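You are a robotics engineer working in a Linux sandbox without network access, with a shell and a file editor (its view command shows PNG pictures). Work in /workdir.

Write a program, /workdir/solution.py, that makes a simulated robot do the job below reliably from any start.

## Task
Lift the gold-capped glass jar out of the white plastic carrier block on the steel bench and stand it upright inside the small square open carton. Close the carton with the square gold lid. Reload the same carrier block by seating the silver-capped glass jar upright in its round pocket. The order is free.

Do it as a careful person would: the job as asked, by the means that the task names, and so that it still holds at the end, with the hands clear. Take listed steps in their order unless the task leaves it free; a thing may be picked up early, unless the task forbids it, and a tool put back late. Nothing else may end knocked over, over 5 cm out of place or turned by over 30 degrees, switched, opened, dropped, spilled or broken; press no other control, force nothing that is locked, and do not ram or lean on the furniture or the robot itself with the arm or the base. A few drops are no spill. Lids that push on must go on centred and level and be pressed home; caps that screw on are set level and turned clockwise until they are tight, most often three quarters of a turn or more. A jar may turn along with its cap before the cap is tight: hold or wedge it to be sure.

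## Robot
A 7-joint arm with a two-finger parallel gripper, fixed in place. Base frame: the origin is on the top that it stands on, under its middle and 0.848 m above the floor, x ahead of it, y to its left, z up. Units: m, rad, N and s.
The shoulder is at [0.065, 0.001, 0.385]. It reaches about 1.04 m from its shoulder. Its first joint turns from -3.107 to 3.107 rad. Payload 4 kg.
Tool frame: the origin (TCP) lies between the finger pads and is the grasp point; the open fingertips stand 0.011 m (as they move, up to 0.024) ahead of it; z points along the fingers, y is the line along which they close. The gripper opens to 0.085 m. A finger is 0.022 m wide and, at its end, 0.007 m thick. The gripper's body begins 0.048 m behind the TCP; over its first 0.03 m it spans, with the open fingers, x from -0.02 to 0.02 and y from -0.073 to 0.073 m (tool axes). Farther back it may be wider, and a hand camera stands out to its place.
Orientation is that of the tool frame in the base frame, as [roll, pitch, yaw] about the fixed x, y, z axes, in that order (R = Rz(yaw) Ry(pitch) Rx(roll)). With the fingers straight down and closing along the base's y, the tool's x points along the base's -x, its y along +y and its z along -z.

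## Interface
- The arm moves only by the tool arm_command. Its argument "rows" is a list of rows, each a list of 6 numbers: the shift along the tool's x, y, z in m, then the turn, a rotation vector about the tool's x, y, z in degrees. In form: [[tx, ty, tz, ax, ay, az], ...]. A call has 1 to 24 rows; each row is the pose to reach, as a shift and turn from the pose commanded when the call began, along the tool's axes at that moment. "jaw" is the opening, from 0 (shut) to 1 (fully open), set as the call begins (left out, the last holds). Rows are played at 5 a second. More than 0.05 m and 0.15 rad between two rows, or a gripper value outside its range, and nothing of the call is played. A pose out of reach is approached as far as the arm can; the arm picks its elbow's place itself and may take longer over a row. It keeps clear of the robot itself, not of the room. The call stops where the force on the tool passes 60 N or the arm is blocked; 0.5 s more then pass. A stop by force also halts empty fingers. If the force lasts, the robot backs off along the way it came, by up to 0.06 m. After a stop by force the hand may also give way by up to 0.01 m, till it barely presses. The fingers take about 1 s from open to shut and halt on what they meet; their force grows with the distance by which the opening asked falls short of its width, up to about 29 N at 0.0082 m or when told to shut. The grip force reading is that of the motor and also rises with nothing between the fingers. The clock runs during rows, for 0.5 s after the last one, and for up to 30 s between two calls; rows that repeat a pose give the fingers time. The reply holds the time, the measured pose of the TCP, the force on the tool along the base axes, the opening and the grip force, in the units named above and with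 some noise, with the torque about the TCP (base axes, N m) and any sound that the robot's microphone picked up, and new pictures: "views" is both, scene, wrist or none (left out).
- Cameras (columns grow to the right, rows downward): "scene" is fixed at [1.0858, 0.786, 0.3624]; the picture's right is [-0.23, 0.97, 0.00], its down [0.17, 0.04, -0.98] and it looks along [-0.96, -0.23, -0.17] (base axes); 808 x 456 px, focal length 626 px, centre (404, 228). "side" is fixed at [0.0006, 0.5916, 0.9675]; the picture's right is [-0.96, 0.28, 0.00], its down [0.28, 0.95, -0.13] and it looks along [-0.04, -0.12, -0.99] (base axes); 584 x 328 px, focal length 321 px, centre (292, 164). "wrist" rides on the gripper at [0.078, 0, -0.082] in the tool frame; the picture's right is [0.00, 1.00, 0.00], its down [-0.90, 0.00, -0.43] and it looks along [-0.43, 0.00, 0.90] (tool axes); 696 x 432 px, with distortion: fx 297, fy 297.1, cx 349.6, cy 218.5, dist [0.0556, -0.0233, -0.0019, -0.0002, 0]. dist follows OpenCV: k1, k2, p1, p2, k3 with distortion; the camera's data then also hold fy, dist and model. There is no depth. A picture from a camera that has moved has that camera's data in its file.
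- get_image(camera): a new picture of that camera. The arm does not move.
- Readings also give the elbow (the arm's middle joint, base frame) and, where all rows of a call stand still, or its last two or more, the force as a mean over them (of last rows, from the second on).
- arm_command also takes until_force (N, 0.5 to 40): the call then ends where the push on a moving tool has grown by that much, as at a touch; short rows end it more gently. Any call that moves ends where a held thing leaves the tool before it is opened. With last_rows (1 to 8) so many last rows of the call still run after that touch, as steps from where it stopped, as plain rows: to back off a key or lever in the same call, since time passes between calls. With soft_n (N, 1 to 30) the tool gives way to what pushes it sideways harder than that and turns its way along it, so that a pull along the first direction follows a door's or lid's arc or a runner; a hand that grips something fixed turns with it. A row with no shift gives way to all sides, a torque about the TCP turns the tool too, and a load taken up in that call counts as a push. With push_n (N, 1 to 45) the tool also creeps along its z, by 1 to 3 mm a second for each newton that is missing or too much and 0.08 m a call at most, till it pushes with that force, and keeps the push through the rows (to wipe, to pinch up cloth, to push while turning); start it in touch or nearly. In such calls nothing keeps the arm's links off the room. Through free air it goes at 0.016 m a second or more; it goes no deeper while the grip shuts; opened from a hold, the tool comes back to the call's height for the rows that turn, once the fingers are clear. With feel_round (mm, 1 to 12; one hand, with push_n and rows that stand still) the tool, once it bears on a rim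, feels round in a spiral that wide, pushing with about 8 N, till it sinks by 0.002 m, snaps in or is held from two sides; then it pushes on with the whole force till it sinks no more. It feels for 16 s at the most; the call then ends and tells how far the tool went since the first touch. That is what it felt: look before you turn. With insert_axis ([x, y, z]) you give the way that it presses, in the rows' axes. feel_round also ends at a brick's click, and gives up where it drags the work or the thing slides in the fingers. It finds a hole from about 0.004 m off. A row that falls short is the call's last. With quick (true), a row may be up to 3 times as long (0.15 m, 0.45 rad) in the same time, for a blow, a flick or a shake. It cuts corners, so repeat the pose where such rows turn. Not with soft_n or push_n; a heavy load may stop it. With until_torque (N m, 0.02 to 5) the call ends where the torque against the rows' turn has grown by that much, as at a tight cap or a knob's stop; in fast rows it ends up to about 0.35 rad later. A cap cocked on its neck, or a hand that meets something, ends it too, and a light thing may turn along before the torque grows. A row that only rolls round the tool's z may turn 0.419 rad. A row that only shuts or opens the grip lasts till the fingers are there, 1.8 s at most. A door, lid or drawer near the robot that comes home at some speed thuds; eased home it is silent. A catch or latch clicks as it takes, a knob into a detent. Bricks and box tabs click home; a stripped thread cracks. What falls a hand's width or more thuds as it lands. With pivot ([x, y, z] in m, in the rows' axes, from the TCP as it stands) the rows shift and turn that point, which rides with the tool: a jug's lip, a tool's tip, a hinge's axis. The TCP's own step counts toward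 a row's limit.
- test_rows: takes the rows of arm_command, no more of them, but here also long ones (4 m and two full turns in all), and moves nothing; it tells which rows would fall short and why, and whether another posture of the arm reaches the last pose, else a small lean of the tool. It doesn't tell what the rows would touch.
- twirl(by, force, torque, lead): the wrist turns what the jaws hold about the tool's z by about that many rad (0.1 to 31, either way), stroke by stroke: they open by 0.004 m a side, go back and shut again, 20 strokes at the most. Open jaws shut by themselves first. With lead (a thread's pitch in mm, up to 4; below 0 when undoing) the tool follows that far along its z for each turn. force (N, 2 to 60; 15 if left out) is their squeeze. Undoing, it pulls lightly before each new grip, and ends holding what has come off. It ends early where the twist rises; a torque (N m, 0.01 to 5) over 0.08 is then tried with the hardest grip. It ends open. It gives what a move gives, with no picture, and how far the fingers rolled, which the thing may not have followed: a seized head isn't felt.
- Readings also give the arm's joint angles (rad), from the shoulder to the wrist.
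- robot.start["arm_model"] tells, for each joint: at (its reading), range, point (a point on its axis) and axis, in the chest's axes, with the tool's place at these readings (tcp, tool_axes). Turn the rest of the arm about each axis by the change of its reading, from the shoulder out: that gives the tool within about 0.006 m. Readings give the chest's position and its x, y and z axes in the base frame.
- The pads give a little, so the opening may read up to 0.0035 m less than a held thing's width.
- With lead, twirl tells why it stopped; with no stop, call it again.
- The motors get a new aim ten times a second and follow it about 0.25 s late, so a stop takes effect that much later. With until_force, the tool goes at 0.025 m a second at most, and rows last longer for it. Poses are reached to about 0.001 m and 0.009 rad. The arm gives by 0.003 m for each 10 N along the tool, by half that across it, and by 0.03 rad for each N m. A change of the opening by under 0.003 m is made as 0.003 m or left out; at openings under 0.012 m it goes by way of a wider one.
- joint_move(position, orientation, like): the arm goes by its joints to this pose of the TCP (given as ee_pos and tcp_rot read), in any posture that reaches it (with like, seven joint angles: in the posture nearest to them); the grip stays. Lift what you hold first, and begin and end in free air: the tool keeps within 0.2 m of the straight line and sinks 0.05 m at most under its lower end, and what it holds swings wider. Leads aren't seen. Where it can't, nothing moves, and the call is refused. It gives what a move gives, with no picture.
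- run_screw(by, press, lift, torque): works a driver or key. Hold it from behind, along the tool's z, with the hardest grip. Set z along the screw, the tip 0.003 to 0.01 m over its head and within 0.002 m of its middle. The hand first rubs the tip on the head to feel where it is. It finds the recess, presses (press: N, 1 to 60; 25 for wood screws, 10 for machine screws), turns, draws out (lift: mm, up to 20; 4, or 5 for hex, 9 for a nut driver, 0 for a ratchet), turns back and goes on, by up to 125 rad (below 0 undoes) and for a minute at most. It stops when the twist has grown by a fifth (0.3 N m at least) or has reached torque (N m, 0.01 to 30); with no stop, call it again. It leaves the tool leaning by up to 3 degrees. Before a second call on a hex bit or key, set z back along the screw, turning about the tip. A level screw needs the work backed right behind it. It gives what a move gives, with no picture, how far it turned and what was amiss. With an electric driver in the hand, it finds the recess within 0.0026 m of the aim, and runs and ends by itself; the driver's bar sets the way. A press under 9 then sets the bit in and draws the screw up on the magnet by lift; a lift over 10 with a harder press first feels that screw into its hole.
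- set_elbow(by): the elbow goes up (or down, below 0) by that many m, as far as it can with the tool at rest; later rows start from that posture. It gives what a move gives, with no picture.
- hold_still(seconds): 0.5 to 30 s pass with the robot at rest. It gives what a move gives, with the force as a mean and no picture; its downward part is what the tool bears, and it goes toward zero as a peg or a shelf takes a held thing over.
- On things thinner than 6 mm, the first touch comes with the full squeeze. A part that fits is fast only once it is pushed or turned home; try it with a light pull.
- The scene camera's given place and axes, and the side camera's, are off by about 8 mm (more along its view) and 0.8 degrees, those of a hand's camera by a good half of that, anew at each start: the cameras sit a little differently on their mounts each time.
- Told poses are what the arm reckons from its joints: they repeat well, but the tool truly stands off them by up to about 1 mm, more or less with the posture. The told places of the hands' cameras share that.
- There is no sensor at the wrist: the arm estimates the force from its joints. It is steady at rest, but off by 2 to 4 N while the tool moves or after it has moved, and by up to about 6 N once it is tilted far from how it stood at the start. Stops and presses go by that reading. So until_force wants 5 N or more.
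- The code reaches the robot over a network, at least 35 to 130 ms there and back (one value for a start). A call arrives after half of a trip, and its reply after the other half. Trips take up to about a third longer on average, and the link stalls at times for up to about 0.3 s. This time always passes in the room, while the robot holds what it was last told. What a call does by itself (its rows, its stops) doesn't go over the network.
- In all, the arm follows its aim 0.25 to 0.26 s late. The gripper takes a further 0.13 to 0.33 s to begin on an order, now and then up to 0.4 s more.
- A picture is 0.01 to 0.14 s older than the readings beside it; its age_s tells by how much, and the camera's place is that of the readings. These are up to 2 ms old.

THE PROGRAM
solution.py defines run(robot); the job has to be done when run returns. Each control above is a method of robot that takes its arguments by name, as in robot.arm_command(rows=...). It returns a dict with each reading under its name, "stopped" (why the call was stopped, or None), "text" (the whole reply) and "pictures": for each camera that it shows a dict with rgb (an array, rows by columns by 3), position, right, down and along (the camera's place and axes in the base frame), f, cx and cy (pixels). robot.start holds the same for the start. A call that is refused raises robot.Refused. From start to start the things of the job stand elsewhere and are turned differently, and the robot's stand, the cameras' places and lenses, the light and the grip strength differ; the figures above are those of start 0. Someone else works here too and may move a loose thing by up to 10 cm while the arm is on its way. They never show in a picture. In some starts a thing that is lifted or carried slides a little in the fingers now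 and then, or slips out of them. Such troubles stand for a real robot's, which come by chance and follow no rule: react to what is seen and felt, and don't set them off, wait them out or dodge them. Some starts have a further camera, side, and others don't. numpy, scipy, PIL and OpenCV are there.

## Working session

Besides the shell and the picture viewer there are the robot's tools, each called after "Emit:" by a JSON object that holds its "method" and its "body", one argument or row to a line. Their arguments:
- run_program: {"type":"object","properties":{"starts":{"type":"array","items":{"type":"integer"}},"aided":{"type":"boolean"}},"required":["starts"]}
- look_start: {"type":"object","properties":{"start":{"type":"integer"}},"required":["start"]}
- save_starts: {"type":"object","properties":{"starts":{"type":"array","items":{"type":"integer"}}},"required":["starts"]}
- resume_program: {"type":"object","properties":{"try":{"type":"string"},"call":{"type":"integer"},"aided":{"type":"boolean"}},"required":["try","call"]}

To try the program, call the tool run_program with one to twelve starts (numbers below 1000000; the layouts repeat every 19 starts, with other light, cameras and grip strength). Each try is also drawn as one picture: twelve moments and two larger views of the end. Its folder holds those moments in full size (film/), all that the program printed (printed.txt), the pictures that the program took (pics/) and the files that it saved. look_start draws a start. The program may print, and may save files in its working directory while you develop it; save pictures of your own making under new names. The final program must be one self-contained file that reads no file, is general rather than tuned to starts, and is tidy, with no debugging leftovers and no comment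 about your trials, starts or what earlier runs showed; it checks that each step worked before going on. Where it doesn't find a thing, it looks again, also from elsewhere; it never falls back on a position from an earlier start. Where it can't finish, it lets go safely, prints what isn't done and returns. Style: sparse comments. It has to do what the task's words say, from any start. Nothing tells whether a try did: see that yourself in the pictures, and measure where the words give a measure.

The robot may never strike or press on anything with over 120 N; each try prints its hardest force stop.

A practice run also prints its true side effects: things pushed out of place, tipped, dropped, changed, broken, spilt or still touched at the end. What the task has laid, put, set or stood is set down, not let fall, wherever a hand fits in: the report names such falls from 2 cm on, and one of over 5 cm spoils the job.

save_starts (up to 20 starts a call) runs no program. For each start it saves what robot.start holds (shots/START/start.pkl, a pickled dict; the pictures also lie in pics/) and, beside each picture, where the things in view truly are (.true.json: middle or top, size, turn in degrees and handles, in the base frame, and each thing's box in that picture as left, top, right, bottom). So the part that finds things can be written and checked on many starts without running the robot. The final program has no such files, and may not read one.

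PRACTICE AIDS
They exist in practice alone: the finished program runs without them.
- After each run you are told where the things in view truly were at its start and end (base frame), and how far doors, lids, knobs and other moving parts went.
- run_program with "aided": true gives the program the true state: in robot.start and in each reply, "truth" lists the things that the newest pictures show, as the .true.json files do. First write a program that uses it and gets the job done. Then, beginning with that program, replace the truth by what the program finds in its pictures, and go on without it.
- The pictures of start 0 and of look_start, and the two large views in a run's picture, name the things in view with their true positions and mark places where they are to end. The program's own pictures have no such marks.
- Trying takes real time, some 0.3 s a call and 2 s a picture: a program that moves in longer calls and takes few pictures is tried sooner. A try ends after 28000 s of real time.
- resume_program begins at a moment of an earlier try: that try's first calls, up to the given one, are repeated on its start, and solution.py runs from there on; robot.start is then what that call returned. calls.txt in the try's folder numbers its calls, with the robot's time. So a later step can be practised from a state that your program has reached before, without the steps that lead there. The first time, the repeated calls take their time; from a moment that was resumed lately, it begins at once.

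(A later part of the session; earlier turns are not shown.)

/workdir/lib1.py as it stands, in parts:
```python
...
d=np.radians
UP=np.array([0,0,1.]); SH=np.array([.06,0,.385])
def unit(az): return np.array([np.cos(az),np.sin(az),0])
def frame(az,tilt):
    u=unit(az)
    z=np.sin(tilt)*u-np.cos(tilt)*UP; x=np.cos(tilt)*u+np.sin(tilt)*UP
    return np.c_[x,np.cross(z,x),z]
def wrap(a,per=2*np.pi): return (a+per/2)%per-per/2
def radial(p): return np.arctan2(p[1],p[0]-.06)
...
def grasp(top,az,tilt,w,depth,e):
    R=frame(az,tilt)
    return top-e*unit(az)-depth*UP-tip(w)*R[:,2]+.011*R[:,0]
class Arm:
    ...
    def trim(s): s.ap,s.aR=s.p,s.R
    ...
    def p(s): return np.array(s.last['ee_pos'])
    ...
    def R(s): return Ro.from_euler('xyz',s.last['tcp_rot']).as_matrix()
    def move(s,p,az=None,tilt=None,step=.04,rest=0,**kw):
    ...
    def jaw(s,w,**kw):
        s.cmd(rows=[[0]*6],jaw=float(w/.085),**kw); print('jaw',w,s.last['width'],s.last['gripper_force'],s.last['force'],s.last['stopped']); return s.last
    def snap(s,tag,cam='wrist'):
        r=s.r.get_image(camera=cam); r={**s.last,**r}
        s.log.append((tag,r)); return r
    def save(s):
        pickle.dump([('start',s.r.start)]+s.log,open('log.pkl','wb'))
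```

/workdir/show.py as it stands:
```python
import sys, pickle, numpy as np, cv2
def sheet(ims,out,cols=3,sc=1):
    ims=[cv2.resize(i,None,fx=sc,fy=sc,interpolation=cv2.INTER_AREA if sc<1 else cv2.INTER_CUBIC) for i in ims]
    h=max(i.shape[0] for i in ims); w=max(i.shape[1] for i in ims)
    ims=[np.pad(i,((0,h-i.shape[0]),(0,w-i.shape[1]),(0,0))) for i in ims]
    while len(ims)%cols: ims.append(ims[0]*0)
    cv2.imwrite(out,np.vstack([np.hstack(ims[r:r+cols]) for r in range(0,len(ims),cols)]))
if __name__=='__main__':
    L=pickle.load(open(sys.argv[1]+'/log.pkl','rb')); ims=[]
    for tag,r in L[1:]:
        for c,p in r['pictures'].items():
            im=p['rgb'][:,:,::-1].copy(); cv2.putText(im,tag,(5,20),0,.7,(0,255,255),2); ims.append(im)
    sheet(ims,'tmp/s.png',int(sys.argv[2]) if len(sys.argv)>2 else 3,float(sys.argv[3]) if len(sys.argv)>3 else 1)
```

Emit:
{"method": "run_program", "body": {
  "starts": [10,29,48,67,13,32,51,11,30],
  "aided": true
}}

```text
start 10: the program ran to its end; ended at 52 s after 42 calls; force stops 0; side effects: none; picture: runs/008_start10/film.png
truly, at the start (base frame, m): gift box top [-0.008, 0.623, 0.003], turned -79.0 degrees; carton lid middle [0.21, 0.643, 0.008], turned -173.0 degrees; jar carton middle [-0.008, 0.623, 0.027], turned -79.0 degrees; silver-capped cream jar middle [0.21, 0.54, 0.021], turned -90.0 degrees; puck top [0.025, 0.5, 0.062], turned -90.0 degrees; press lever middle [0.455, 0.322, 0.302], turned to -0.0 degrees (shut 0.0, open 90.0); press ram middle [0.46, 0.36, 0.185], slid to -0.0 (shut 0.0, open 0.056); check scale middle [0.265, 0.345, 0.009], turned -90.0 degrees; jar cap middle [0.21, 0.54, 0.038], turned -90.0 degrees; jar cap middle [0.025, 0.5, 0.1], turned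 -90.0 degrees; check scale tare button middle [0.179, 0.29, 0.019], slid to -0.0 (shut 0.0, open 0.002); capper button middle [0.29, 0.185, 0.068], slid to -0.0 (shut 0.0, open 0.003); outfeed start button middle [0.205, 0.18, 0.068], slid to -0.0 (shut 0.0, open 0.003); inner plug middle [0.364, 0.543, 0.007], turned -90.0 degrees; counter reset button middle [0.29, 0.125, 0.068], slid to -0.0 (shut 0.0, open 0.003); outfeed stop button middle [0.205, 0.12, 0.068], slid to -0.0 (shut 0.0, open 0.003)
truly, at the end (base frame, m): gift box top [-0.008, 0.623, 0.003], turned -79.0 degrees; carton lid middle [0.21, 0.644, 0.008], turned -173.0 degrees; jar carton middle [-0.008, 0.623, 0.027], turned -79.0 degrees; silver-capped cream jar middle [0.21, 0.54, 0.021], turned -90.0 degrees; puck top [0.025, 0.5, 0.062], turned -90.0 degrees; jar cap middle [0.21, 0.54, 0.038], turned -90.0 degrees; inner plug middle [0.364, 0.607, 0.007], turned -90.0 degrees; inner plug middle [0.364, 0.672, 0.007], turned -90.0 degrees; inner plug middle [0.364, 0.736, 0.007], turned -90.0 degrees; closure tray middle [0.4, 0.64, 0.006], turned -90.0 degrees; jar puck middle [0.025, 0.5, 0.044], turned -90.0 degrees; jar cap middle [0.025, 0.5, 0.1], turned -90.0 degrees; check scale middle [0.265, 0.345, 0.009], turned -90.0 degrees; packing tray middle [0.4, 0.885, 0.015], turned 0.0 degrees; press ram middle [0.46, 0.36, 0.185], slid to -0.0 (shut 0.0, open 0.056)
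truly, parts that move: press lever turns from 0 (shut) to 90 (open) degrees: -0 at the start, -0 to -0 on the way, -0 at the end; press ram slides from 0 (shut) to 56 (open) mm: -0 at the start, -0 to -0 on the way, -0 at the end; check scale tare button slides from 0 (shut) to 2 (open) mm: -0 at the start, -0 to -0 on the way, -0 at the end; capper button slides from 0 (shut) to 3 (open) mm: -0 at the start, -0 to -0 on the way, -0 at the end; outfeed start button slides from 0 (shut) to 3 (open) mm: -0 at the start, -0 to -0 on the way, -0 at the end; counter reset button slides from 0 (shut) to 3 (open) mm: -0 at the start, -0 to -0 on the way, -0 at the end; outfeed stop button slides from 0 (shut) to 3 (open) mm: -0 at the start, -0 to -0 on the way, -0 at the end
SWEEP 76.1:76.8/0.8 76.0:76.8/0.4 75.9:76.8/1.6 75.8:76.8/1.2 75.7:76.8/1.9 75.6:76.5/2.6 75.5:76.5/2.8 75.4:76.5/3.5 75.3:76.5/2.5 75.2:76.5/2.8 75.1:76.5/3.3 75.0:75.2/0.2 [0.0848, 0.3, None]

start 29: the program ran to its end; ended at 55 s after 48 calls; force stops 0; side effects: none; picture: runs/008_start29/film.png
truly, at the start (base frame, m): gold-capped cream jar middle [0.025, 0.5, 0.083], turned -90.0 degrees; gift box top [-0.008, 0.623, 0.003], turned -79.0 degrees; carton lid middle [0.21, 0.643, 0.008], turned -173.0 degrees; jar carton middle [-0.008, 0.623, 0.027], turned -79.0 degrees; silver-capped cream jar middle [0.21, 0.54, 0.021], turned -90.0 degrees; puck top [0.025, 0.5, 0.062], turned -90.0 degrees; jar cap middle [0.025, 0.5, 0.1], turned -90.0 degrees; jar puck middle [0.025, 0.5, 0.044], turned -90.0 degrees; jar cap middle [0.21, 0.54, 0.038], turned -90.0 degrees; check scale tare button middle [0.179, 0.29, 0.019], slid to -0.0 (shut 0.0, open 0.002); packing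 drawer middle [0.052, 0.52, -0.11], slid to 0.0 (shut 0.0, open 0.34); check scale middle [0.265, 0.345, 0.009], turned -90.0 degrees; outfeed start button middle [0.205, 0.18, 0.068], slid to -0.0 (shut 0.0, open 0.003)
truly, at the end (base frame, m): gift box top [-0.008, 0.623, 0.003], turned -79.0 degrees; carton lid middle [0.21, 0.644, 0.008], turned -173.0 degrees; jar carton middle [-0.008, 0.623, 0.027], turned -79.0 degrees; silver-capped cream jar middle [0.21, 0.54, 0.021], turned -90.0 degrees; puck top [0.025, 0.5, 0.062], turned -90.0 degrees; jar cap middle [0.21, 0.54, 0.038], turned -90.0 degrees; inner plug middle [0.364, 0.607, 0.007], turned -90.0 degrees; inner plug middle [0.364, 0.672, 0.007], turned -90.0 degrees; inner plug middle [0.364, 0.543, 0.007], turned -90.0 degrees; inner plug middle [0.364, 0.736, 0.007], turned -90.0 degrees; closure tray middle [0.4, 0.64, 0.006], turned -90.0 degrees; jar cap middle [0.435, 0.607, 0.015], turned -90.0 degrees; jar cap middle [0.435, 0.672, 0.015], turned -90.0 degrees; jar puck middle [0.025, 0.5, 0.044], turned -90.0 degrees; jar cap middle [0.435, 0.543, 0.015], turned -90.0 degrees; jar cap middle [0.435, 0.736, 0.015], turned -90.0 degrees
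truly, parts that move: check scale tare button slides from 0 (shut) to 2 (open) mm: -0 at the start, -0 to -0 on the way, -0 at the end; packing drawer slides from 0 (shut) to 340 (open) mm: 0 at the start, 0 to 0 on the way, 0 at the end; outfeed start button slides from 0 (shut) to 3 (open) mm: -0 at the start, -0 to -0 on the way, -0 at the end
SWEEP 76.1:76.7/1.9 76.0:76.7/0.4 75.9:76.7/1.7 75.8:76.7/0.6 75.7:76.7/2.1 75.6:76.4/2.7 75.5:76.4/2.3 75.4:76.4/3.0 75.3:76.4/3.1 75.2:76.4/2.7 75.1:76.4/3.1 75.0:76.4/3.3 74.9:76.4/2.1 74.8:74.9/0.1 [0.0733, 22.1, None]

start 48: the program ran to its end; ended at 55 s after 45 calls; force stops 0; side effects: none; picture: runs/008_start48/film.png
truly, at the start (base frame, m): gold-capped cream jar middle [0.025, 0.5, 0.083], turned -90.0 degrees; gift box top [-0.008, 0.623, 0.003], turned -79.0 degrees; carton lid middle [0.21, 0.643, 0.008], turned -173.0 degrees; jar carton middle [-0.008, 0.623, 0.027], turned -79.0 degrees; silver-capped cream jar middle [0.21, 0.54, 0.021], turned -90.0 degrees; puck top [0.025, 0.5, 0.062], turned -90.0 degrees; jar cap middle [0.025, 0.5, 0.1], turned -90.0 degrees; jar puck middle [0.025, 0.5, 0.044], turned -90.0 degrees; jar cap middle [0.21, 0.54, 0.038], turned -90.0 degrees; check scale tare button middle [0.179, 0.29, 0.019], slid to -0.0 (shut 0.0, open 0.002); press lever middle [0.455, 0.322, 0.302], turned to -0.0 degrees (shut 0.0, open 90.0); check scale middle [0.265, 0.345, 0.009], turned -90.0 degrees; outfeed start button middle [0.205, 0.18, 0.068], slid to -0.0 (shut 0.0, open 0.003); press ram middle [0.46, 0.36, 0.185], slid to -0.0 (shut 0.0, open 0.056); capper button middle [0.29, 0.185, 0.068], slid to -0.0 (shut 0.0, open 0.003); outfeed stop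 button middle [0.205, 0.12, 0.068], slid to -0.0 (shut 0.0, open 0.003)
truly, at the end (base frame, m): gift box top [-0.008, 0.623, 0.003], turned -79.0 degrees; carton lid middle [0.21, 0.644, 0.008], turned -173.0 degrees; jar carton middle [-0.008, 0.623, 0.027], turned -79.0 degrees; silver-capped cream jar middle [0.21, 0.54, 0.021], turned -90.0 degrees; puck top [0.025, 0.5, 0.062], turned -90.0 degrees; jar cap middle [0.21, 0.54, 0.038], turned -90.0 degrees; inner plug middle [0.364, 0.607, 0.007], turned -90.0 degrees; inner plug middle [0.364, 0.672, 0.007], turned -90.0 degrees; inner plug middle [0.364, 0.543, 0.007], turned -90.0 degrees; inner plug middle [0.364, 0.736, 0.007], turned -90.0 degrees; closure tray middle [0.4, 0.64, 0.006], turned -90.0 degrees; jar cap middle [0.435, 0.607, 0.015], turned -90.0 degrees; jar cap middle [0.435, 0.672, 0.015], turned -90.0 degrees; jar puck middle [0.025, 0.5, 0.044], turned -90.0 degrees; jar cap middle [0.435, 0.543, 0.015], turned -90.0 degrees; jar cap middle [0.025, 0.5, 0.1], turned -90.0 degrees
truly, parts that move: check scale tare button slides from 0 (shut) to 2 (open) mm: -0 at the start, -0 to -0 on the way, -0 at the end; press lever turns from 0 (shut) to 90 (open) degrees: -0 at the start, -0 to -0 on the way, -0 at the end; outfeed start button slides from 0 (shut) to 3 (open) mm: -0 at the start, -0 to -0 on the way, -0 at the end; press ram slides from 0 (shut) to 56 (open) mm: -0 at the start, -0 to -0 on the way, -0 at the end; capper button slides from 0 (shut) to 3 (open) mm: -0 at the start, -0 to -0 on the way, -0 at the end; outfeed stop button slides from 0 (shut) to 3 (open) mm: -0 at the start, -0 to -0 on the way, -0 at the end
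SWEEP 76.1:76.8/1.6 76.0:76.8/0.7 75.9:76.8/2.4 75.8:76.8/1.0 75.7:76.4/2.1 75.6:76.4/3.7 75.5:76.4/3.6 75.4:76.4/3.7 75.3:76.4/3.6 75.2:76.4/3.6 75.1:76.4/3.8 75.0:76.4/3.0 74.9:75.3/0.1 [0.071, 19.9, None]

start 67: the program ran to its end; ended at 38 s after 30 calls; force stops 0; side effects: none; picture: runs/008_start67/film.png
truly, at the start (base frame, m): gift box top [-0.008, 0.623, 0.003], turned -79.0 degrees; carton lid middle [0.21, 0.643, 0.008], turned -173.0 degrees; jar carton middle [-0.008, 0.623, 0.027], turned -79.0 degrees; silver-capped cream jar middle [0.21, 0.54, 0.021], turned -90.0 degrees; puck top [0.025, 0.5, 0.062], turned -90.0 degrees; jar cap middle [0.025, 0.5, 0.1], turned -90.0 degrees; jar puck middle [0.025, 0.5, 0.044], turned -90.0 degrees; jar cap middle [0.21, 0.54, 0.038], turned -90.0 degrees; check scale tare button middle [0.179, 0.29, 0.019], slid to -0.0 (shut 0.0, open 0.002); check scale middle [0.265, 0.345, 0.009], turned -90.0 degrees; outfeed start button middle [0.205, 0.18, 0.068], slid to -0.0 (shut 0.0, open 0.003); press lever middle [0.455, 0.322, 0.302], turned to -0.0 degrees (shut 0.0, open 90.0); press ram middle [0.46, 0.36, 0.185], slid to -0.0 (shut 0.0, open 0.056); capper button middle [0.29, 0.185, 0.068], slid to -0.0 (shut 0.0, open 0.003); inner plug middle [0.364, 0.543, 0.007], turned -90.0 degrees; packing drawer middle [0.052, 0.52, -0.11], slid to 0.0 (shut 0.0, open 0.34)
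truly, at the end (base frame, m): gift box top [-0.008, 0.623, 0.003], turned -79.0 degrees; carton lid middle [0.265, 0.649, 0.008], turned -177.0 degrees; jar carton middle [-0.008, 0.623, 0.027], turned -79.0 degrees; silver-capped cream jar middle [0.21, 0.54, 0.021], turned -90.0 degrees; puck top [0.025, 0.5, 0.062], turned -90.0 degrees; jar cap middle [0.21, 0.54, 0.038], turned -90.0 degrees; inner plug middle [0.364, 0.672, 0.007], turned -90.0 degrees; inner plug middle [0.364, 0.607, 0.007], turned -90.0 degrees; inner plug middle [0.364, 0.736, 0.007], turned -90.0 degrees; inner plug middle [0.364, 0.543, 0.007], turned -90.0 degrees; closure tray middle [0.4, 0.64, 0.006], turned -90.0 degrees; jar cap middle [0.435, 0.672, 0.015], turned -90.0 degrees; jar cap middle [0.435, 0.607, 0.015], turned -90.0 degrees; jar cap middle [0.435, 0.736, 0.015], turned -90.0 degrees; jar puck middle [0.025, 0.5, 0.044], turned -90.0 degrees; jar cap middle [0.435, 0.543, 0.015], turned -90.0 degrees
truly, parts that move: check scale tare button slides from 0 (shut) to 2 (open) mm: -0 at the start, -0 to -0 on the way, -0 at the end; outfeed start button slides from 0 (shut) to 3 (open) mm: -0 at the start, -0 to -0 on the way, -0 at the end; press lever turns from 0 (shut) to 90 (open) degrees: -0 at the start, -0 to -0 on the way, -0 at the end; press ram slides from 0 (shut) to 56 (open) mm: -0 at the start, -0 to -0 on the way, -0 at the end; capper button slides from 0 (shut) to 3 (open) mm: -0 at the start, -0 to -0 on the way, -0 at the end; packing drawer slides from 0 (shut) to 340 (open) mm: 0 at the start, 0 to 0 on the way, 0 at the end
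SWEEP 76.1:78.0/6.6 76.0:76.8/0.1 75.9:76.8/0.0 75.8:76.0/0.7 75.7:76.0/0.6 75.6:76.5/0.5 75.5:76.5/0.5 75.4:75.6/0.6 [0.0756, 1.2, None]

start 13: the program ran to its end; ended at 32 s after 27 calls; force stops 0; side effects: none; picture: runs/008_start13/film.png
truly, at the start (base frame, m): gold-capped cream jar middle [0.025, 0.5, 0.083], turned -90.0 degrees; gift box top [0.032, 0.687, 0.003], turned -20.0 degrees; carton lid middle [0.247, 0.687, 0.008], turned -1.0 degrees; jar carton middle [0.032, 0.687, 0.027], turned -20.0 degrees; silver-capped cream jar middle [0.21, 0.54, 0.021], turned -90.0 degrees; puck top [0.025, 0.5, 0.062], turned -90.0 degrees; jar cap middle [0.025, 0.5, 0.1], turned -90.0 degrees; press lever middle [0.455, 0.322, 0.302], turned to -0.0 degrees (shut 0.0, open 90.0); jar cap middle [0.21, 0.54, 0.038], turned -90.0 degrees; jar puck middle [0.025, 0.5, 0.044], turned -90.0 degrees; press ram middle [0.46, 0.36, 0.185], slid to -0.0 (shut 0.0, open 0.056); check scale tare button middle [0.179, 0.29, 0.019], slid to -0.0 (shut 0.0, open 0.002); check scale middle [0.265, 0.345, 0.009], turned -90.0 degrees; outfeed start button middle [0.205, 0.18, 0.068], slid to -0.0 (shut 0.0, open 0.003); capper button middle [0.29, 0.185, 0.068], slid to -0.0 (shut 0.0, open 0.003)
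truly, at the end (base frame, m): gold-capped cream jar middle [0.025, 0.5, 0.083], turned -90.0 degrees; gift box top [0.032, 0.687, 0.003], turned -20.0 degrees; carton lid middle [0.272, 0.765, 0.008], turned 1.0 degrees; jar carton middle [0.032, 0.687, 0.027], turned -20.0 degrees; silver-capped cream jar middle [0.21, 0.54, 0.021], turned -90.0 degrees; puck top [0.025, 0.5, 0.062], turned -90.0 degrees; inner plug middle [0.364, 0.672, 0.007], turned -90.0 degrees; inner plug middle [0.364, 0.736, 0.007], turned -90.0 degrees; inner plug middle [0.364, 0.607, 0.007], turned -90.0 degrees; jar cap middle [0.21, 0.54, 0.038], turned -90.0 degrees; closure tray middle [0.4, 0.64, 0.006], turned -90.0 degrees; inner plug middle [0.364, 0.543, 0.007], turned -90.0 degrees; jar cap middle [0.435, 0.672, 0.015], turned -90.0 degrees; jar cap middle [0.435, 0.736, 0.015], turned -90.0 degrees; jar cap middle [0.435, 0.607, 0.015], turned -90.0 degrees; jar cap middle [0.435, 0.543, 0.015], turned -90.0 degrees
truly, parts that move: press lever turns from 0 (shut) to 90 (open) degrees: -0 at the start, -0 to -0 on the way, -0 at the end; press ram slides from 0 (shut) to 56 (open) mm: -0 at the start, -0 to -0 on the way, -0 at the end; check scale tare button slides from 0 (shut) to 2 (open) mm: -0 at the start, -0 to -0 on the way, -0 at the end; outfeed start button slides from 0 (shut) to 3 (open) mm: -0 at the start, -0 to -0 on the way, -0 at the end; capper button slides from 0 (shut) to 3 (open) mm: -0 at the start, -0 to -0 on the way, -0 at the end
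SWEEP 76.1:76.4/0.2 76.0:76.4/0.1 75.9:76.4/0.0 75.8:76.4/0.2 75.7:76.4/0.0 75.6:76.4/0.0 75.5:75.2/0.1 [0.0752, 0.0, None]

start 32: the program ran to its end; ended at 57 s after 48 calls; force stops 0; side effects: none; picture: runs/008_start32/film.png
truly, at the start (base frame, m): gift box top [0.032, 0.687, 0.003], turned -20.0 degrees; carton lid middle [0.247, 0.687, 0.008], turned -1.0 degrees; jar carton middle [0.032, 0.687, 0.027], turned -20.0 degrees; silver-capped cream jar middle [0.21, 0.54, 0.021], turned -90.0 degrees; puck top [0.025, 0.5, 0.062], turned -90.0 degrees; jar cap middle [0.21, 0.54, 0.038], turned -90.0 degrees; press lever middle [0.455, 0.322, 0.302], turned to -0.0 degrees (shut 0.0, open 90.0); press ram middle [0.46, 0.36, 0.185], slid to -0.0 (shut 0.0, open 0.056); jar cap middle [0.025, 0.5, 0.1], turned -90.0 degrees; check scale middle [0.265, 0.345, 0.009], turned -90.0 degrees; inner plug middle [0.364, 0.543, 0.007], turned -90.0 degrees; inner plug middle [0.364, 0.607, 0.007], turned -90.0 degrees; jar puck middle [0.025, 0.5, 0.044], turned -90.0 degrees; check scale tare button middle [0.179, 0.29, 0.019], slid to -0.0 (shut 0.0, open 0.002); jar cap middle [0.435, 0.543, 0.015], turned -90.0 degrees; jar cap middle [0.435, 0.607, 0.015], turned -90.0 degrees
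truly, at the end (base frame, m): gift box top [0.032, 0.687, 0.003], turned -20.0 degrees; carton lid middle [0.248, 0.689, 0.008], turned -1.0 degrees; jar carton middle [0.032, 0.687, 0.027], turned -20.0 degrees; silver-capped cream jar middle [0.21, 0.54, 0.021], turned -90.0 degrees; puck top [0.025, 0.5, 0.062], turned -90.0 degrees; inner plug middle [0.364, 0.672, 0.007], turned -90.0 degrees; inner plug middle [0.364, 0.736, 0.007], turned -90.0 degrees; inner plug middle [0.364, 0.607, 0.007], turned -90.0 degrees; jar cap middle [0.21, 0.54, 0.038], turned -90.0 degrees; closure tray middle [0.4, 0.64, 0.006], turned -90.0 degrees; inner plug middle [0.364, 0.543, 0.007], turned -90.0 degrees; jar cap middle [0.435, 0.672, 0.015], turned -90.0 degrees; jar cap middle [0.435, 0.736, 0.015], turned -90.0 degrees; jar cap middle [0.435, 0.607, 0.015], turned -90.0 degrees; jar cap middle [0.435, 0.543, 0.015], turned -90.0 degrees; packing tray middle [0.4, 0.885, 0.015], turned 0.0 degrees
truly, parts that move: press lever turns from 0 (shut) to 90 (open) degrees: -0 at the start, -0 to -0 on the way, -0 at the end; press ram slides from 0 (shut) to 56 (open) mm: -0 at the start, -0 to -0 on the way, -0 at the end; check scale tare button slides from 0 (shut) to 2 (open) mm: -0 at the start, -0 to -0 on the way, -0 at the end
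SWEEP 76.1:76.8/1.8 76.0:76.8/1.1 75.9:76.4/2.4 75.8:76.8/1.5 75.7:76.4/2.3 75.6:76.4/3.6 75.5:76.4/3.7 75.4:76.4/3.8 75.3:76.4/4.0 75.2:76.4/4.6 75.1:76.4/3.9 75.0:76.4/4.0 74.9:76.4/4.5 74.8:75.1/0.1 [0.0712, 21.6, None]

start 51: the program ran to its end; ended at 37 s after 30 calls; force stops 0; side effects: none; picture: runs/008_start51/film.png
truly, at the start (base frame, m): gift box top [0.032, 0.687, 0.003], turned -20.0 degrees; carton lid middle [0.247, 0.687, 0.008], turned -1.0 degrees; jar carton middle [0.032, 0.687, 0.027], turned -20.0 degrees; silver-capped cream jar middle [0.21, 0.54, 0.021], turned -90.0 degrees; puck top [0.025, 0.5, 0.062], turned -90.0 degrees; jar cap middle [0.025, 0.5, 0.1], turned -90.0 degrees; jar puck middle [0.025, 0.5, 0.044], turned -90.0 degrees; jar cap middle [0.21, 0.54, 0.038], turned -90.0 degrees; press lever middle [0.455, 0.322, 0.302], turned to -0.0 degrees (shut 0.0, open 90.0); check scale tare button middle [0.179, 0.29, 0.019], slid to -0.0 (shut 0.0, open 0.002); check scale middle [0.265, 0.345, 0.009], turned -90.0 degrees; press ram middle [0.46, 0.36, 0.185], slid to -0.0 (shut 0.0, open 0.056); outfeed start button middle [0.205, 0.18, 0.068], slid to -0.0 (shut 0.0, open 0.003); capper button middle [0.29, 0.185, 0.068], slid to -0.0 (shut 0.0, open 0.003)
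truly, at the end (base frame, m): gift box top [0.032, 0.687, 0.003], turned -20.0 degrees; carton lid middle [0.222, 0.78, 0.008], turned 10.0 degrees; jar carton middle [0.032, 0.687, 0.027], turned -20.0 degrees; silver-capped cream jar middle [0.21, 0.54, 0.021], turned -90.0 degrees; puck top [0.025, 0.5, 0.062], turned -90.0 degrees; inner plug middle [0.364, 0.672, 0.007], turned -90.0 degrees; inner plug middle [0.364, 0.736, 0.007], turned -90.0 degrees; inner plug middle [0.364, 0.607, 0.007], turned -90.0 degrees; jar cap middle [0.21, 0.54, 0.038], turned -90.0 degrees; closure tray middle [0.4, 0.64, 0.006], turned -90.0 degrees; inner plug middle [0.364, 0.543, 0.007], turned -90.0 degrees; jar cap middle [0.435, 0.672, 0.015], turned -90.0 degrees; jar cap middle [0.435, 0.736, 0.015], turned -90.0 degrees; jar cap middle [0.435, 0.607, 0.015], turned -90.0 degrees; jar cap middle [0.435, 0.543, 0.015], turned -90.0 degrees; packing tray middle [0.4, 0.885, 0.015], turned 0.0 degrees
truly, parts that move: press lever turns from 0 (shut) to 90 (open) degrees: -0 at the start, -0 to -0 on the way, -0 at the end; check scale tare button slides from 0 (shut) to 2 (open) mm: -0 at the start, -0 to -0 on the way, -0 at the end; press ram slides from 0 (shut) to 56 (open) mm: -0 at the start, -0 to -0 on the way, -0 at the end; outfeed start button slides from 0 (shut) to 3 (open) mm: -0 at the start, -0 to -0 on the way, -0 at the end; capper button slides from 0 (shut) to 3 (open) mm: -0 at the start, -0 to -0 on the way, -0 at the end
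SWEEP 76.1:76.4/0.0 76.0:76.4/0.0 75.9:76.4/0.1 75.8:76.4/0.1 75.7:76.4/0.0 75.6:76.4/0.0 75.5:76.4/0.0 75.4:75.2/0.1 [0.0752, 0.0, None]

start 11: the program ran to its end; ended at 58 s after 48 calls; force stops 0; side effects: none; picture: runs/008_start11/film.png
truly, at the start (base frame, m): gold-capped cream jar middle [0.025, 0.5, 0.083], turned -90.0 degrees; gift box top [0.09, 0.765, 0.003], turned 16.0 degrees; carton lid middle [0.249, 0.698, 0.008], turned 18.0 degrees; jar carton middle [0.09, 0.765, 0.027], turned 16.0 degrees; silver-capped cream jar middle [0.21, 0.54, 0.021], turned -90.0 degrees; puck top [0.025, 0.5, 0.062], turned -90.0 degrees; press lever middle [0.455, 0.322, 0.302], turned to -0.0 degrees (shut 0.0, open 90.0); press ram middle [0.46, 0.36, 0.185], slid to -0.0 (shut 0.0, open 0.056); jar cap middle [0.21, 0.54, 0.038], turned -90.0 degrees; check scale middle [0.265, 0.345, 0.009], turned -90.0 degrees; inner plug middle [0.364, 0.543, 0.007], turned -90.0 degrees; jar cap middle [0.435, 0.543, 0.015], turned -90.0 degrees; capper button middle [0.29, 0.185, 0.068], slid to -0.0 (shut 0.0, open 0.003); check scale tare button middle [0.179, 0.29, 0.019], slid to -0.0 (shut 0.0, open 0.002); jar cap middle [0.025, 0.5, 0.1], turned -90.0 degrees; inner plug middle [0.364, 0.607, 0.007], turned -90.0 degrees
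truly, at the end (base frame, m): gold-capped cream jar middle [0.025, 0.5, 0.083], turned -90.0 degrees; gift box top [0.09, 0.765, 0.003], turned 16.0 degrees; carton lid middle [0.249, 0.698, 0.008], turned 18.0 degrees; jar carton middle [0.09, 0.765, 0.027], turned 16.0 degrees; silver-capped cream jar middle [0.21, 0.54, 0.021], turned -90.0 degrees; puck top [0.025, 0.5, 0.062], turned -90.0 degrees; inner plug middle [0.364, 0.672, 0.007], turned -90.0 degrees; inner plug middle [0.364, 0.736, 0.007], turned -90.0 degrees; inner plug middle [0.364, 0.607, 0.007], turned -90.0 degrees; closure tray middle [0.4, 0.64, 0.006], turned -90.0 degrees; jar cap middle [0.21, 0.54, 0.038], turned -90.0 degrees; jar cap middle [0.435, 0.672, 0.015], turned -90.0 degrees; inner plug middle [0.364, 0.543, 0.007], turned -90.0 degrees; jar cap middle [0.435, 0.736, 0.015], turned -90.0 degrees; jar cap middle [0.435, 0.607, 0.015], turned -90.0 degrees; jar cap middle [0.435, 0.543, 0.015], turned -90.0 degrees
truly, parts that move: press lever turns from 0 (shut) to 90 (open) degrees: -0 at the start, -0 to -0 on the way, -0 at the end; press ram slides from 0 (shut) to 56 (open) mm: -0 at the start, -0 to -0 on the way, -0 at the end; capper button slides from 0 (shut) to 3 (open) mm: -0 at the start, -0 to -0 on the way, -0 at the end; check scale tare button slides from 0 (shut) to 2 (open) mm: -0 at the start, -0 to -0 on the way, -0 at the end
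SWEEP 76.1:76.8/1.1 76.0:76.8/0.1 75.9:76.8/1.3 75.8:76.8/2.5 75.7:76.8/2.2 75.6:76.8/2.1 75.5:76.5/1.6 75.4:76.5/2.6 75.3:76.8/2.6 75.2:76.5/2.1 75.1:76.5/2.2 75.0:76.5/2.1 74.9:76.5/2.0 74.8:76.5/3.0

start 30: the program ran to its end; ended at 60 s after 48 calls; force stops 0; side effects: none; picture: runs/008_start30/film.png
truly, at the start (base frame, m): gift box top [0.09, 0.765, 0.003], turned 16.0 degrees; carton lid middle [0.249, 0.698, 0.008], turned 18.0 degrees; jar carton middle [0.09, 0.765, 0.027], turned 16.0 degrees; silver-capped cream jar middle [0.21, 0.54, 0.021], turned -90.0 degrees; puck top [0.025, 0.5, 0.062], turned -90.0 degrees; press lever middle [0.455, 0.322, 0.302], turned to -0.0 degrees (shut 0.0, open 90.0); press ram middle [0.46, 0.36, 0.185], slid to -0.0 (shut 0.0, open 0.056); jar cap middle [0.21, 0.54, 0.038], turned -90.0 degrees; check scale middle [0.265, 0.345, 0.009], turned -90.0 degrees; inner plug middle [0.364, 0.543, 0.007], turned -90.0 degrees; jar cap middle [0.025, 0.5, 0.1], turned -90.0 degrees; check scale tare button middle [0.179, 0.29, 0.019], slid to -0.0 (shut 0.0, open 0.002); capper button middle [0.29, 0.185, 0.068], slid to -0.0 (shut 0.0, open 0.003); jar cap middle [0.435, 0.543, 0.015], turned -90.0 degrees; outfeed start button middle [0.205, 0.18, 0.068], slid to -0.0 (shut 0.0, open 0.003); inner plug middle [0.364, 0.607, 0.007], turned -90.0 degrees
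truly, at the end (base frame, m): gift box top [0.09, 0.765, 0.003], turned 16.0 degrees; carton lid middle [0.249, 0.698, 0.008], turned 18.0 degrees; jar carton middle [0.09, 0.765, 0.027], turned 16.0 degrees; silver-capped cream jar middle [0.21, 0.54, 0.021], turned -90.0 degrees; puck top [0.025, 0.5, 0.062], turned -90.0 degrees; inner plug middle [0.364, 0.672, 0.007], turned -90.0 degrees; inner plug middle [0.364, 0.736, 0.007], turned -90.0 degrees; inner plug middle [0.364, 0.607, 0.007], turned -90.0 degrees; jar cap middle [0.21, 0.54, 0.038], turned -90.0 degrees; closure tray middle [0.4, 0.64, 0.006], turned -90.0 degrees; jar cap middle [0.435, 0.672, 0.015], turned -90.0 degrees; inner plug middle [0.364, 0.543, 0.007], turned -90.0 degrees; jar cap middle [0.435, 0.736, 0.015], turned -90.0 degrees; jar cap middle [0.435, 0.607, 0.015], turned -90.0 degrees; jar cap middle [0.435, 0.543, 0.015], turned -90.0 degrees; packing tray middle [0.4, 0.885, 0.015], turned 0.0 degrees
truly, parts that move: press lever turns from 0 (shut) to 90 (open) degrees: -0 at the start, -0 to -0 on the way, -0 at the end; press ram slides from 0 (shut) to 56 (open) mm: -0 at the start, -0 to -0 on the way, -0 at the end; check scale tare button slides from 0 (shut) to 2 (open) mm: -0 at the start, -0 to -0 on the way, -0 at the end; capper button slides from 0 (shut) to 3 (open) mm: -0 at the start, -0 to -0 on the way, -0 at the end; outfeed start button slides from 0 (shut) to 3 (open) mm: -0 at the start, -0 to -0 on the way, -0 at the end
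SWEEP 76.1:76.9/1.5 76.0:76.9/1.1 75.9:76.9/2.7 75.8:76.9/0.9 75.7:76.3/2.4 75.6:76.3/3.8 75.5:76.3/3.7 75.4:76.3/3.8 75.3:76.3/3.0 75.2:76.3/3.7 75.1:76.3/3.5 75.0:76.3/3.8 74.9:76.3/3.8 74.8:76.3/3.8
```

```bash
cd /workdir
cat > solution.py <<'E'
import sys; sys.path.insert(0,'/workdir')
from lib1 import *
T={}
def upd(r):
    for t in r.get('truth',[]):
        if t['name'] in ('carton lid','jar carton','silver-capped cream jar','gold-capped cream jar','puck'):
            c=np.array(t.get('centre',t.get('top')))
            if t['name'] in T and np.linalg.norm(T[t['name']][0]-c)>.0005: print('   truth',t['name'],c,t['yaw'],t.get('tilt'))
            T[t['name']]=(c,d(t['yaw']))
def at(n,z): return np.array([*T[n][0][:2],z])
LID,BOX,SIL,GOLD,PUCK='carton lid','jar carton','silver-capped cream jar','gold-capped cream jar','puck'
def run(robot):
    a=Arm(robot); upd(robot.start)
    def look(tag): upd(a.snap(tag))
    try:
        a.move([*a.p[:2],.45])
        def azs():
            return [radial(T[n][0])+wrap(T[n][1]-radial(T[n][0]),np.pi/2) for n in (LID,BOX)]
        az,az2=azs(); tilt=d(40); e=.002
        g=grasp(at(LID,.016),az,tilt,.077,.013,e)
        a.move(g+.15*UP-.04*unit(az),az,tilt,rest=3); look('lid hover')
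        a.move(g+.025*UP,az,tilt,rest=2)
        a.move(g,step=.004,until_force=7); a.jaw(.0795); a.jaw(.0756); look('lid grip')
        a.move(g+.09*UP,step=.02,rest=3); look('lid up')
        off=(a.R.T@(T[LID][0]-a.p)); print('off',off)
        for dx in (0,.0015,.0025,.0035,.005):
            g=at(BOX,.049)-frame(az2,tilt)@off+dx*unit(az2)
            if dx==0: a.move(g+.03*UP-.09*unit(az2),az2,tilt,step=.03,rest=3); look('lidbox hover')
            a.move(g+.022*UP,az2,tilt,step=.02,rest=3)
            a.trim(); a.move(g+.018*UP,az2,tilt,rest=2); print('DX',dx)
            a.move(g-.004*UP,step=.002,until_force=6); look('lid on')
            a.move(g+.022*UP,step=.005,rest=1); look('lid off')
        g=at(BOX,.049)-frame(az2,tilt)@off
        a.move(g+.018*UP,az2,tilt,rest=2);a.move(g-.004*UP,step=.002,until_force=6)
        a.jaw(.085); a.move(a.ap+.03*UP); a.move(g+.07*UP-.03*unit(az2),rest=3,jaw=0); look('lid after')
        g=grasp(at(BOX,.057),az2,tilt,0,0,0)
        for F in (6,10,15):
            a.move(g+.01*UP); a.move(g-.01*UP,step=.002,until_force=F); print('PRESS',F,a.p-g); look('press')
        a.move(g+.07*UP-.03*unit(az2),rest=3,jaw=1); look('end')
    finally:
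        a.save()
E
```

```text
(no output)
```

Emit:
{"method": "run_program", "body": {
  "starts": [1],
  "aided": true
}}

```text
start 1: the program ran to its end; ended at 82 s after 59 calls; force stops 0; side effects: none; picture: runs/009_start1/film.png
truly, at the start (base frame, m): gold-capped cream jar middle [0.025, 0.5, 0.083], turned -90.0 degrees; gift box top [0.04, 0.854, 0.003], turned -143.0 degrees; carton lid middle [0.14, 0.664, 0.008], turned -15.0 degrees; jar carton middle [0.04, 0.854, 0.027], turned -143.0 degrees; silver-capped cream jar middle [0.21, 0.54, 0.021], turned -90.0 degrees; puck top [0.025, 0.5, 0.062], turned -90.0 degrees; jar cap middle [0.025, 0.5, 0.1], turned -90.0 degrees; jar puck middle [0.025, 0.5, 0.044], turned -90.0 degrees; jar cap middle [0.21, 0.54, 0.038], turned -90.0 degrees
truly, at the end (base frame, m): gift box top [0.04, 0.854, 0.003], turned -143.0 degrees; carton lid middle [0.173, 0.629, 0.008], turned -17.0 degrees; jar carton middle [0.04, 0.854, 0.027], turned -143.0 degrees; silver-capped cream jar middle [0.21, 0.54, 0.021], turned -90.0 degrees; puck top [0.025, 0.5, 0.062], turned -90.0 degrees; jar cap middle [0.025, 0.5, 0.1], turned -90.0 degrees; jar cap middle [0.21, 0.54, 0.038], turned -90.0 degrees; inner plug middle [0.364, 0.736, 0.007], turned -90.0 degrees; jar puck middle [0.025, 0.5, 0.044], turned -90.0 degrees; inner plug middle [0.364, 0.672, 0.007], turned -90.0 degrees; packing tray middle [0.4, 0.885, 0.015], turned 0.0 degrees; inner plug middle [0.364, 0.607, 0.007], turned -90.0 degrees; packing drawer middle [0.052, 0.52, -0.11], slid to 0.0 (shut 0.0, open 0.34); jar cap middle [0.435, 0.736, 0.015], turned -90.0 degrees; closure tray middle [0.4, 0.64,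 0.006], turned -90.0 degrees; jar cap middle [0.435, 0.672, 0.015], turned -90.0 degrees
truly, parts that move: packing drawer slides from 0 (shut) to 340 (open) mm: 0 at the start, 0 to 0 on the way, 0 at the end
33] F [0.9, -0.1, 3.8] w 0.0756 0.1 None q [1.319, 1.37, -0.71, 0.66, 0.257, 0.682, 0.749] t 56.6 
move [-0.0098  0.8516  0.1736] 127 40 err [-0.1224 -0.0926  0.0157] [ 0.7601  2.0974 -0.5433] F [0.7, -0.9, -0.4] w 0.0756 0.0 None q [1.319, 1.332, -0.709, 0.656, 0.251, 0.717, 0.731] t 58.9 
move [-0.0068  0.8476  0.1696] 127 40 err [ 0.1685 -0.1994  0.0157] [ 0.7601  2.0974 -0.5433] F [-0.7, -0.6, 1.7] w 0.0756 0.1 None q [1.306, 1.326, -0.709, 0.689, 0.251, 0.695, 0.733] t 60.3 
move [-0.0068  0.8476  0.1476] 127 40 err [ 0.2685 -0.1994 -0.2843] [ 0.7601  2.0974 -0.5433] F [-0.2, -1.0, 2.9] w 0.0756 0.1 None q [1.306, 1.36, -0.709, 0.691, 0.253, 0.667, 0.749] t 63.2 
jaw 0.085 0.0851 0.0 [-0.1, -0.9, 2.9] None
move [-0.0068  0.8476  0.1776] 127 40 err [-0.6315 -0.2994  0.2157] [ 0.7601  2.0974 -0.5433] F [0.7, 0.1, -0.6] w 0.0851 0.0 None q [1.309, 1.314, -0.707, 0.688, 0.248, 0.705, 0.73] t 65.4 
move [0.0113 0.8236 0.2216] 127 40 err [-0.3859  0.3596 -0.0843] [-1.7631  2.1176  3.741 ] F [2.0, -0.2, -0.1] w 0.0 13.9 None q [1.241, 1.206, -0.719, 0.813, 0.236, 0.71, 0.717] t 67.1 
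move [0.0443 0.8483 0.0926] 127 40 err [0.5097 0.2934 0.3911] [-1.7631  2.1176  3.741 ] F [2.2, 0.0, 1.3] w 0.0 28.5 None q [1.248, 1.471, -0.745, 0.604, 0.237, 0.691, 0.89] t 68.8 
move [0.0443 0.8483 0.0726] 127 40 err [ 0.0097 -0.4066 -0.0089] [-1.762   2.1184  2.741 ] F [2.0, 0.3, 2.1] w 0.0 28.7 None q [1.251, 1.506, -0.747, 0.592, 0.237, 0.674, 0.908] t 71.5 
PRESS 6 [ 0.     -0.0004 -0.01  ]
move [0.0443 0.8483 0.0926] 127 40 err [ 0.3097  0.1934 -0.4089] [-1.7631  2.1176  3.741 ] F [1.8, -0.3, 1.1] w 0.0 27.9 None q [1.25, 1.473, -0.742, 0.604, 0.234, 0.689, 0.89] t 72.7 
move [0.0443 0.8483 0.0726] 127 40 err [ 0.6097 -0.3066  0.1911] [-1.7631  2.1176  3.741 ] F [0.2, 0.3, 1.5] w 0.0 28.3 None q [1.251, 1.504, -0.745, 0.59, 0.234, 0.674, 0.909] t 75.4 
PRESS 10 [ 0.0006 -0.0003 -0.0098]
move [0.0443 0.8483 0.0926] 127 40 err [ 0.2097 -0.1066  0.1911] [-1.7631  2.1176  3.741 ] F [1.0, -0.3, 0.0] w 0.0 28.5 None q [1.248, 1.47, -0.74, 0.607, 0.232, 0.688, 0.89] t 76.6 
move [0.0443 0.8483 0.0726] 127 40 err [-0.3903 -0.4066 -0.6089] [-1.7631  2.1176  3.741 ] F [-0.1, -0.5, 3.3] w 0.0 28.2 None q [1.253, 1.506, -0.744, 0.59, 0.23, 0.672, 0.909] t 79.3 
PRESS 15 [-0.0004 -0.0004 -0.0106]
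move [0.0623 0.8243 0.1526] 127 40 err [-0.1448 -0.0475  0.6911] [-1.7567 -2.866   5.41  ] F [1.3, -1.0, 1.5] w 0.0847 0.0 None q [1.171, 1.323, -0.735, 0.787, 0.223, 0.674, 0.853] t 81.3
```

```bash
cd /workdir; cat > pr.sh <<'E'
sed -e 's/ q \[.*\] t / t /' -e 's/: the force on the tool.*got//' $1/printed.txt | cut -c1-${2:-200}
E
sh pr.sh runs/009_start1 | grep -v "None t.* $" ;  python3 show.py runs/009_start1 5 0.5
```

```text
move [0.1393 0.6615 0.0208] 75 40 err [ 0.2658  0.0849 10.2047] [-1.4099 -0.8847 -3.02  ] F [-0.9, 0.6, 2.5] w 0.0851 0.0 stopped in row 7 t 10.2 
jaw 0.0795 0.0794 1.2 [0.0, -0.5, 3.3] None
jaw 0.0756 0.076 1.8 [-0.3, -2.3, 4.2] None
   truth carton lid [0.174 0.63  0.008] -17.0 0
   truth carton lid [0.173 0.629 0.008] -17.0 0
off [-0.0836  0.0412  0.0638]
DX 0
DX 0.0015
DX 0.0025
DX 0.0035
DX 0.005
jaw 0.085 0.0851 0.0 [-0.1, -0.9, 2.9] None
PRESS 6 [ 0.     -0.0004 -0.01  ]
PRESS 10 [ 0.0006 -0.0003 -0.0098]
PRESS 15 [-0.0004 -0.0004 -0.0106]
```

```bash
cd /workdir; python3 - <<'E'
s=open('solution.py').read()
a=s.index("        az,az2=azs(); tilt=d(40)"); b=s.index("        a.move(g+.09*UP,step=.02")
s=s[:a]+"""        tilt=d(40); e=.002
        for k in range(4):
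            az,az2=azs(); c=at(LID,.016)
            g=grasp(c,az,tilt,.077,.013,e)
            a.move(g+.12*UP-.03*unit(az),az,tilt,rest=3); look('lid hover')
            a.move(g+.025*UP,az,tilt,rest=2); look('lid near')
            if np.linalg.norm(c-at(LID,.016))>.002: continue
            a.move(g,step=.004,until_force=7); look('lid at')
            if np.linalg.norm(c-at(LID,.016))<.002: break
            a.move(g+.05*UP)
        a.jaw(.0795); a.jaw(.0756); look('lid grip')
"""+s[b:]
s=s.replace("    a=Arm(robot); upd","    import lib1; lib1.print=lambda *x,**k:(print(*x) if x[0]=='jaw' or 'stopped' in str(x) else None)\n    a=Arm(robot); upd")
open('solution.py','w').write(s)
E
```

```text
(no output)
```

Emit:
{"method": "run_program", "body": {
  "starts": [1],
  "aided": true
}}

```text
start 1: the program ran to its end; ended at 81 s after 61 calls; force stops 0; side effects: none; picture: runs/010_start1/film.png
truly, at the start (base frame, m): gold-capped cream jar middle [0.025, 0.5, 0.083], turned -90.0 degrees; gift box top [0.04, 0.854, 0.003], turned -143.0 degrees; carton lid middle [0.14, 0.664, 0.008], turned -15.0 degrees; jar carton middle [0.04, 0.854, 0.027], turned -143.0 degrees; silver-capped cream jar middle [0.21, 0.54, 0.021], turned -90.0 degrees; puck top [0.025, 0.5, 0.062], turned -90.0 degrees; jar cap middle [0.025, 0.5, 0.1], turned -90.0 degrees; jar puck middle [0.025, 0.5, 0.044], turned -90.0 degrees; jar cap middle [0.21, 0.54, 0.038], turned -90.0 degrees
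truly, at the end (base frame, m): gift box top [0.038, 0.853, 0.003], turned -144.0 degrees; carton lid middle [0.041, 0.854, 0.056], turned 36.0 degrees; jar carton middle [0.038, 0.853, 0.027], turned -144.0 degrees; silver-capped cream jar middle [0.21, 0.54, 0.021], turned -90.0 degrees; puck top [0.025, 0.5, 0.062], turned -90.0 degrees; jar cap middle [0.025, 0.5, 0.1], turned -90.0 degrees; jar cap middle [0.21, 0.54, 0.038], turned -90.0 degrees; inner plug middle [0.364, 0.736, 0.007], turned -90.0 degrees; jar puck middle [0.025, 0.5, 0.044], turned -90.0 degrees; inner plug middle [0.364, 0.672, 0.007], turned -90.0 degrees; packing tray middle [0.4, 0.885, 0.015], turned 0.0 degrees; inner plug middle [0.364, 0.607, 0.007], turned -90.0 degrees; packing drawer middle [0.052, 0.52, -0.11], slid to 0.0 (shut 0.0, open 0.34); jar cap middle [0.435, 0.736, 0.015], turned -90.0 degrees; closure tray middle [0.4, 0.64, 0.006], turned -90.0 degrees; jar cap middle [0.435, 0.672, 0.015], turned -90.0 degrees
truly, parts that move: packing drawer slides from 0 (shut) to 340 (open) mm: 0 at the start, 0 to 0 on the way, 0 at the end
.854 0.027] -144.0 0
   truth carton lid [0.039 0.856 0.077] 37.0 10
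   truth jar carton [0.04  0.852 0.027] -144.0 0
DX 0.005
move [0.0391 0.8541 0.0581] 127 40 err [0.2176 0.6862 3.801 ] [ 1.7657  0.7607 -1.9495] F [-0.2, 0.3, 3.0] w 0.0768 6.6 stopped in row 11: the force on the tool changed by as much as was asked; the commanded pose now lies on the row's line, as far along as the tool got q [1.271, 1.545, -0.784, 0.536, 0.286, 0.684, 0.895] t 59.2 
   truth carton lid [0.039 0.857 0.055] 37.0 10
   truth jar carton [0.04  0.853 0.027] -144.0 0
   truth carton lid [0.038 0.856 0.077] 37.0 10
   truth jar carton [0.04  0.852 0.027] -144.0 0
move [0.0421 0.8501 0.0581] 127 40 err [ 0.9085  0.1794 11.801 ] [0.759  2.0978 0.4567] F [-0.5, 0.1, 3.7] w 0.0714 19.8 stopped in row 8: the force on the tool changed by as much as was asked; the commanded pose now lies on the row's line, as far along as the tool got q [1.253, 1.52, -0.778, 0.578, 0.283, 0.674, 0.89] t 65.0 
jaw 0.085 0.0851 0.0 [0.3, 0.7, 1.2] None
   truth carton lid [0.043 0.854 0.056] 36.0 11
   truth jar carton [0.04  0.853 0.027] -144.0 0
move [0.0443 0.8473 0.0726] 127 40 err [ 0.6097  0.7934 17.1911] [-0.1536  3.321  -3.2563] F [-0.6, -1.8, 2.0] w 0.0 30.6 stopped in row 6: the force on the tool changed by as much as was asked; the commanded pose now lies on the row's line, as far along as the tool got q [1.241, 1.478, -0.768, 0.616, 0.272, 0.675, 0.869] t 71.8 
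PRESS 6 [0.0006 0.0008 0.0072]
   truth carton lid [0.043 0.855 0.055] 36.0 11
   truth jar carton [0.04  0.854 0.027] -144.0 0
move [0.0443 0.8473 0.0726] 127 40 err [ 0.8097  1.3934 16.9911] [-1.9785 -0.9145 -5.1877] F [0.2, -0.3, 2.0] w 0.0 30.5 stopped in row 7: the force on the tool changed by as much as was asked; the commanded pose now lies on the row's line, as far along as the tool got q [1.244, 1.478, -0.763, 0.611, 0.272, 0.677, 0.867] t 74.9 
PRESS 10 [0.0008 0.0014 0.007 ]
   truth jar carton [0.039 0.854 0.027] -144.0 0
move [0.0443 0.8473 0.0726] 127 40 err [ 0.9097  1.8934 16.5911] [-2.4382 -0.3009 -4.5457] F [0.5, -2.0, 4.4] w 0.0 30.1 stopped in row 10: the force on the tool changed by as much as was asked; the commanded pose now lies on the row's line, as far along as the tool got q [1.246, 1.48, -0.761, 0.606, 0.269, 0.681, 0.869] t 79.3 
PRESS 15 [0.0009 0.0019 0.0066]
   truth carton lid [0.042 0.855 0.055] 36.0 11
   truth jar carton [0.038 0.853 0.027] -144.0 0
   truth carton lid [0.041 0.854 0.056] 36.0 11
```

```bash
cd /workdir; sh pr.sh runs/010_start1 ;  python3 show.py runs/010_start1 6 0.45
```

```text
jaw 0.0795 0.0806 0.0 [-1.5, 0.5, 2.9] None
jaw 0.0756 0.0768 1.4 [-1.5, 0.5, 2.9] None
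   truth carton lid [0.14  0.664 0.098] -15.0 0
off [-0.0063 -0.0005  0.0118]
   truth carton lid [0.096 0.783 0.079] 37.0 0
DX 0
   truth carton lid [0.041 0.855 0.05 ] 37.0 0
   truth carton lid [0.041 0.855 0.076] 37.0 0
DX 0.0015
   truth carton lid [0.04  0.856 0.05 ] 37.0 0
   truth carton lid [0.04  0.855 0.074] 37.0 0
DX 0.0025
move [0.0406 0.8541 0.0581] 127 40 err [-0.1869  0.6828  4.301 ] [-2.4376 -0.3057 -0.5457] F [-0.4, -1.2, 4.7] w 0.0768 7.2 stopped in row 11 t 42.6 
   truth carton lid [0.04  0.857 0.056] 37.0 11
   truth carton lid [0.039 0.856 0.076] 37.0 11
   truth jar carton [0.04  0.853 0.027] -144.0 0
DX 0.0035
move [0.04   0.8539 0.0581] 127 40 err [-0.6851  1.0842  3.801 ] [ 7.1354  1.9469 -0.8869] F [1.2, -1.9, 3.4] w 0.0768 7.1 stopped in row 11 t 51.0 
   truth carton lid [0.039 0.857 0.055] 37.0 10
   truth jar carton [0.041 0.854 0.027] -144.0 0
   truth carton lid [0.039 0.856 0.077] 37.0 10
   truth jar carton [0.04  0.852 0.027] -144.0 0
DX 0.005
move [0.0391 0.8541 0.0581] 127 40 err [0.2176 0.6862 3.801 ] [ 1.7657  0.7607 -1.9495] F [-0.2, 0.3, 3.0] w 0.0768 6.6 stopped in row 11 t 59.2 
   truth carton lid [0.039 0.857 0.055] 37.0 10
   truth jar carton [0.04  0.853 0.027] -144.0 0
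   truth carton lid [0.038 0.856 0.077] 37.0 10
   truth jar carton [0.04  0.852 0.027] -144.0 0
move [0.0421 0.8501 0.0581] 127 40 err [ 0.9085  0.1794 11.801 ] [0.759  2.0978 0.4567] F [-0.5, 0.1, 3.7] w 0.0714 19.8 stopped in row 8 t 65.0 
jaw 0.085 0.0851 0.0 [0.3, 0.7, 1.2] None
   truth carton lid [0.043 0.854 0.056] 36.0 11
   truth jar carton [0.04  0.853 0.027] -144.0 0
move [0.0443 0.8473 0.0726] 127 40 err [ 0.6097  0.7934 17.1911] [-0.1536  3.321  -3.2563] F [-0.6, -1.8, 2.0] w 0.0 30.6 stopped in row 6 t 71.8 
PRESS 6 [0.0006 0.0008 0.0072]
   truth carton lid [0.043 0.855 0.055] 36.0 11
   truth jar carton [0.04  0.854 0.027] -144.0 0
move [0.0443 0.8473 0.0726] 127 40 err [ 0.8097  1.3934 16.9911] [-1.9785 -0.9145 -5.1877] F [0.2, -0.3, 2.0] w 0.0 30.5 stopped in row 7 t 74.9 
PRESS 10 [0.0008 0.0014 0.007 ]
   truth jar carton [0.039 0.854 0.027] -144.0 0
move [0.0443 0.8473 0.0726] 127 40 err [ 0.9097  1.8934 16.5911] [-2.4382 -0.3009 -4.5457] F [0.5, -2.0, 4.4] w 0.0 30.1 stopped in row 10 t 79.3 
PRESS 15 [0.0009 0.0019 0.0066]
   truth carton lid [0.042 0.855 0.055] 36.0 11
   truth jar carton [0.038 0.853 0.027] -144.0 0
   truth carton lid [0.041 0.854 0.056] 36.0 11
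```

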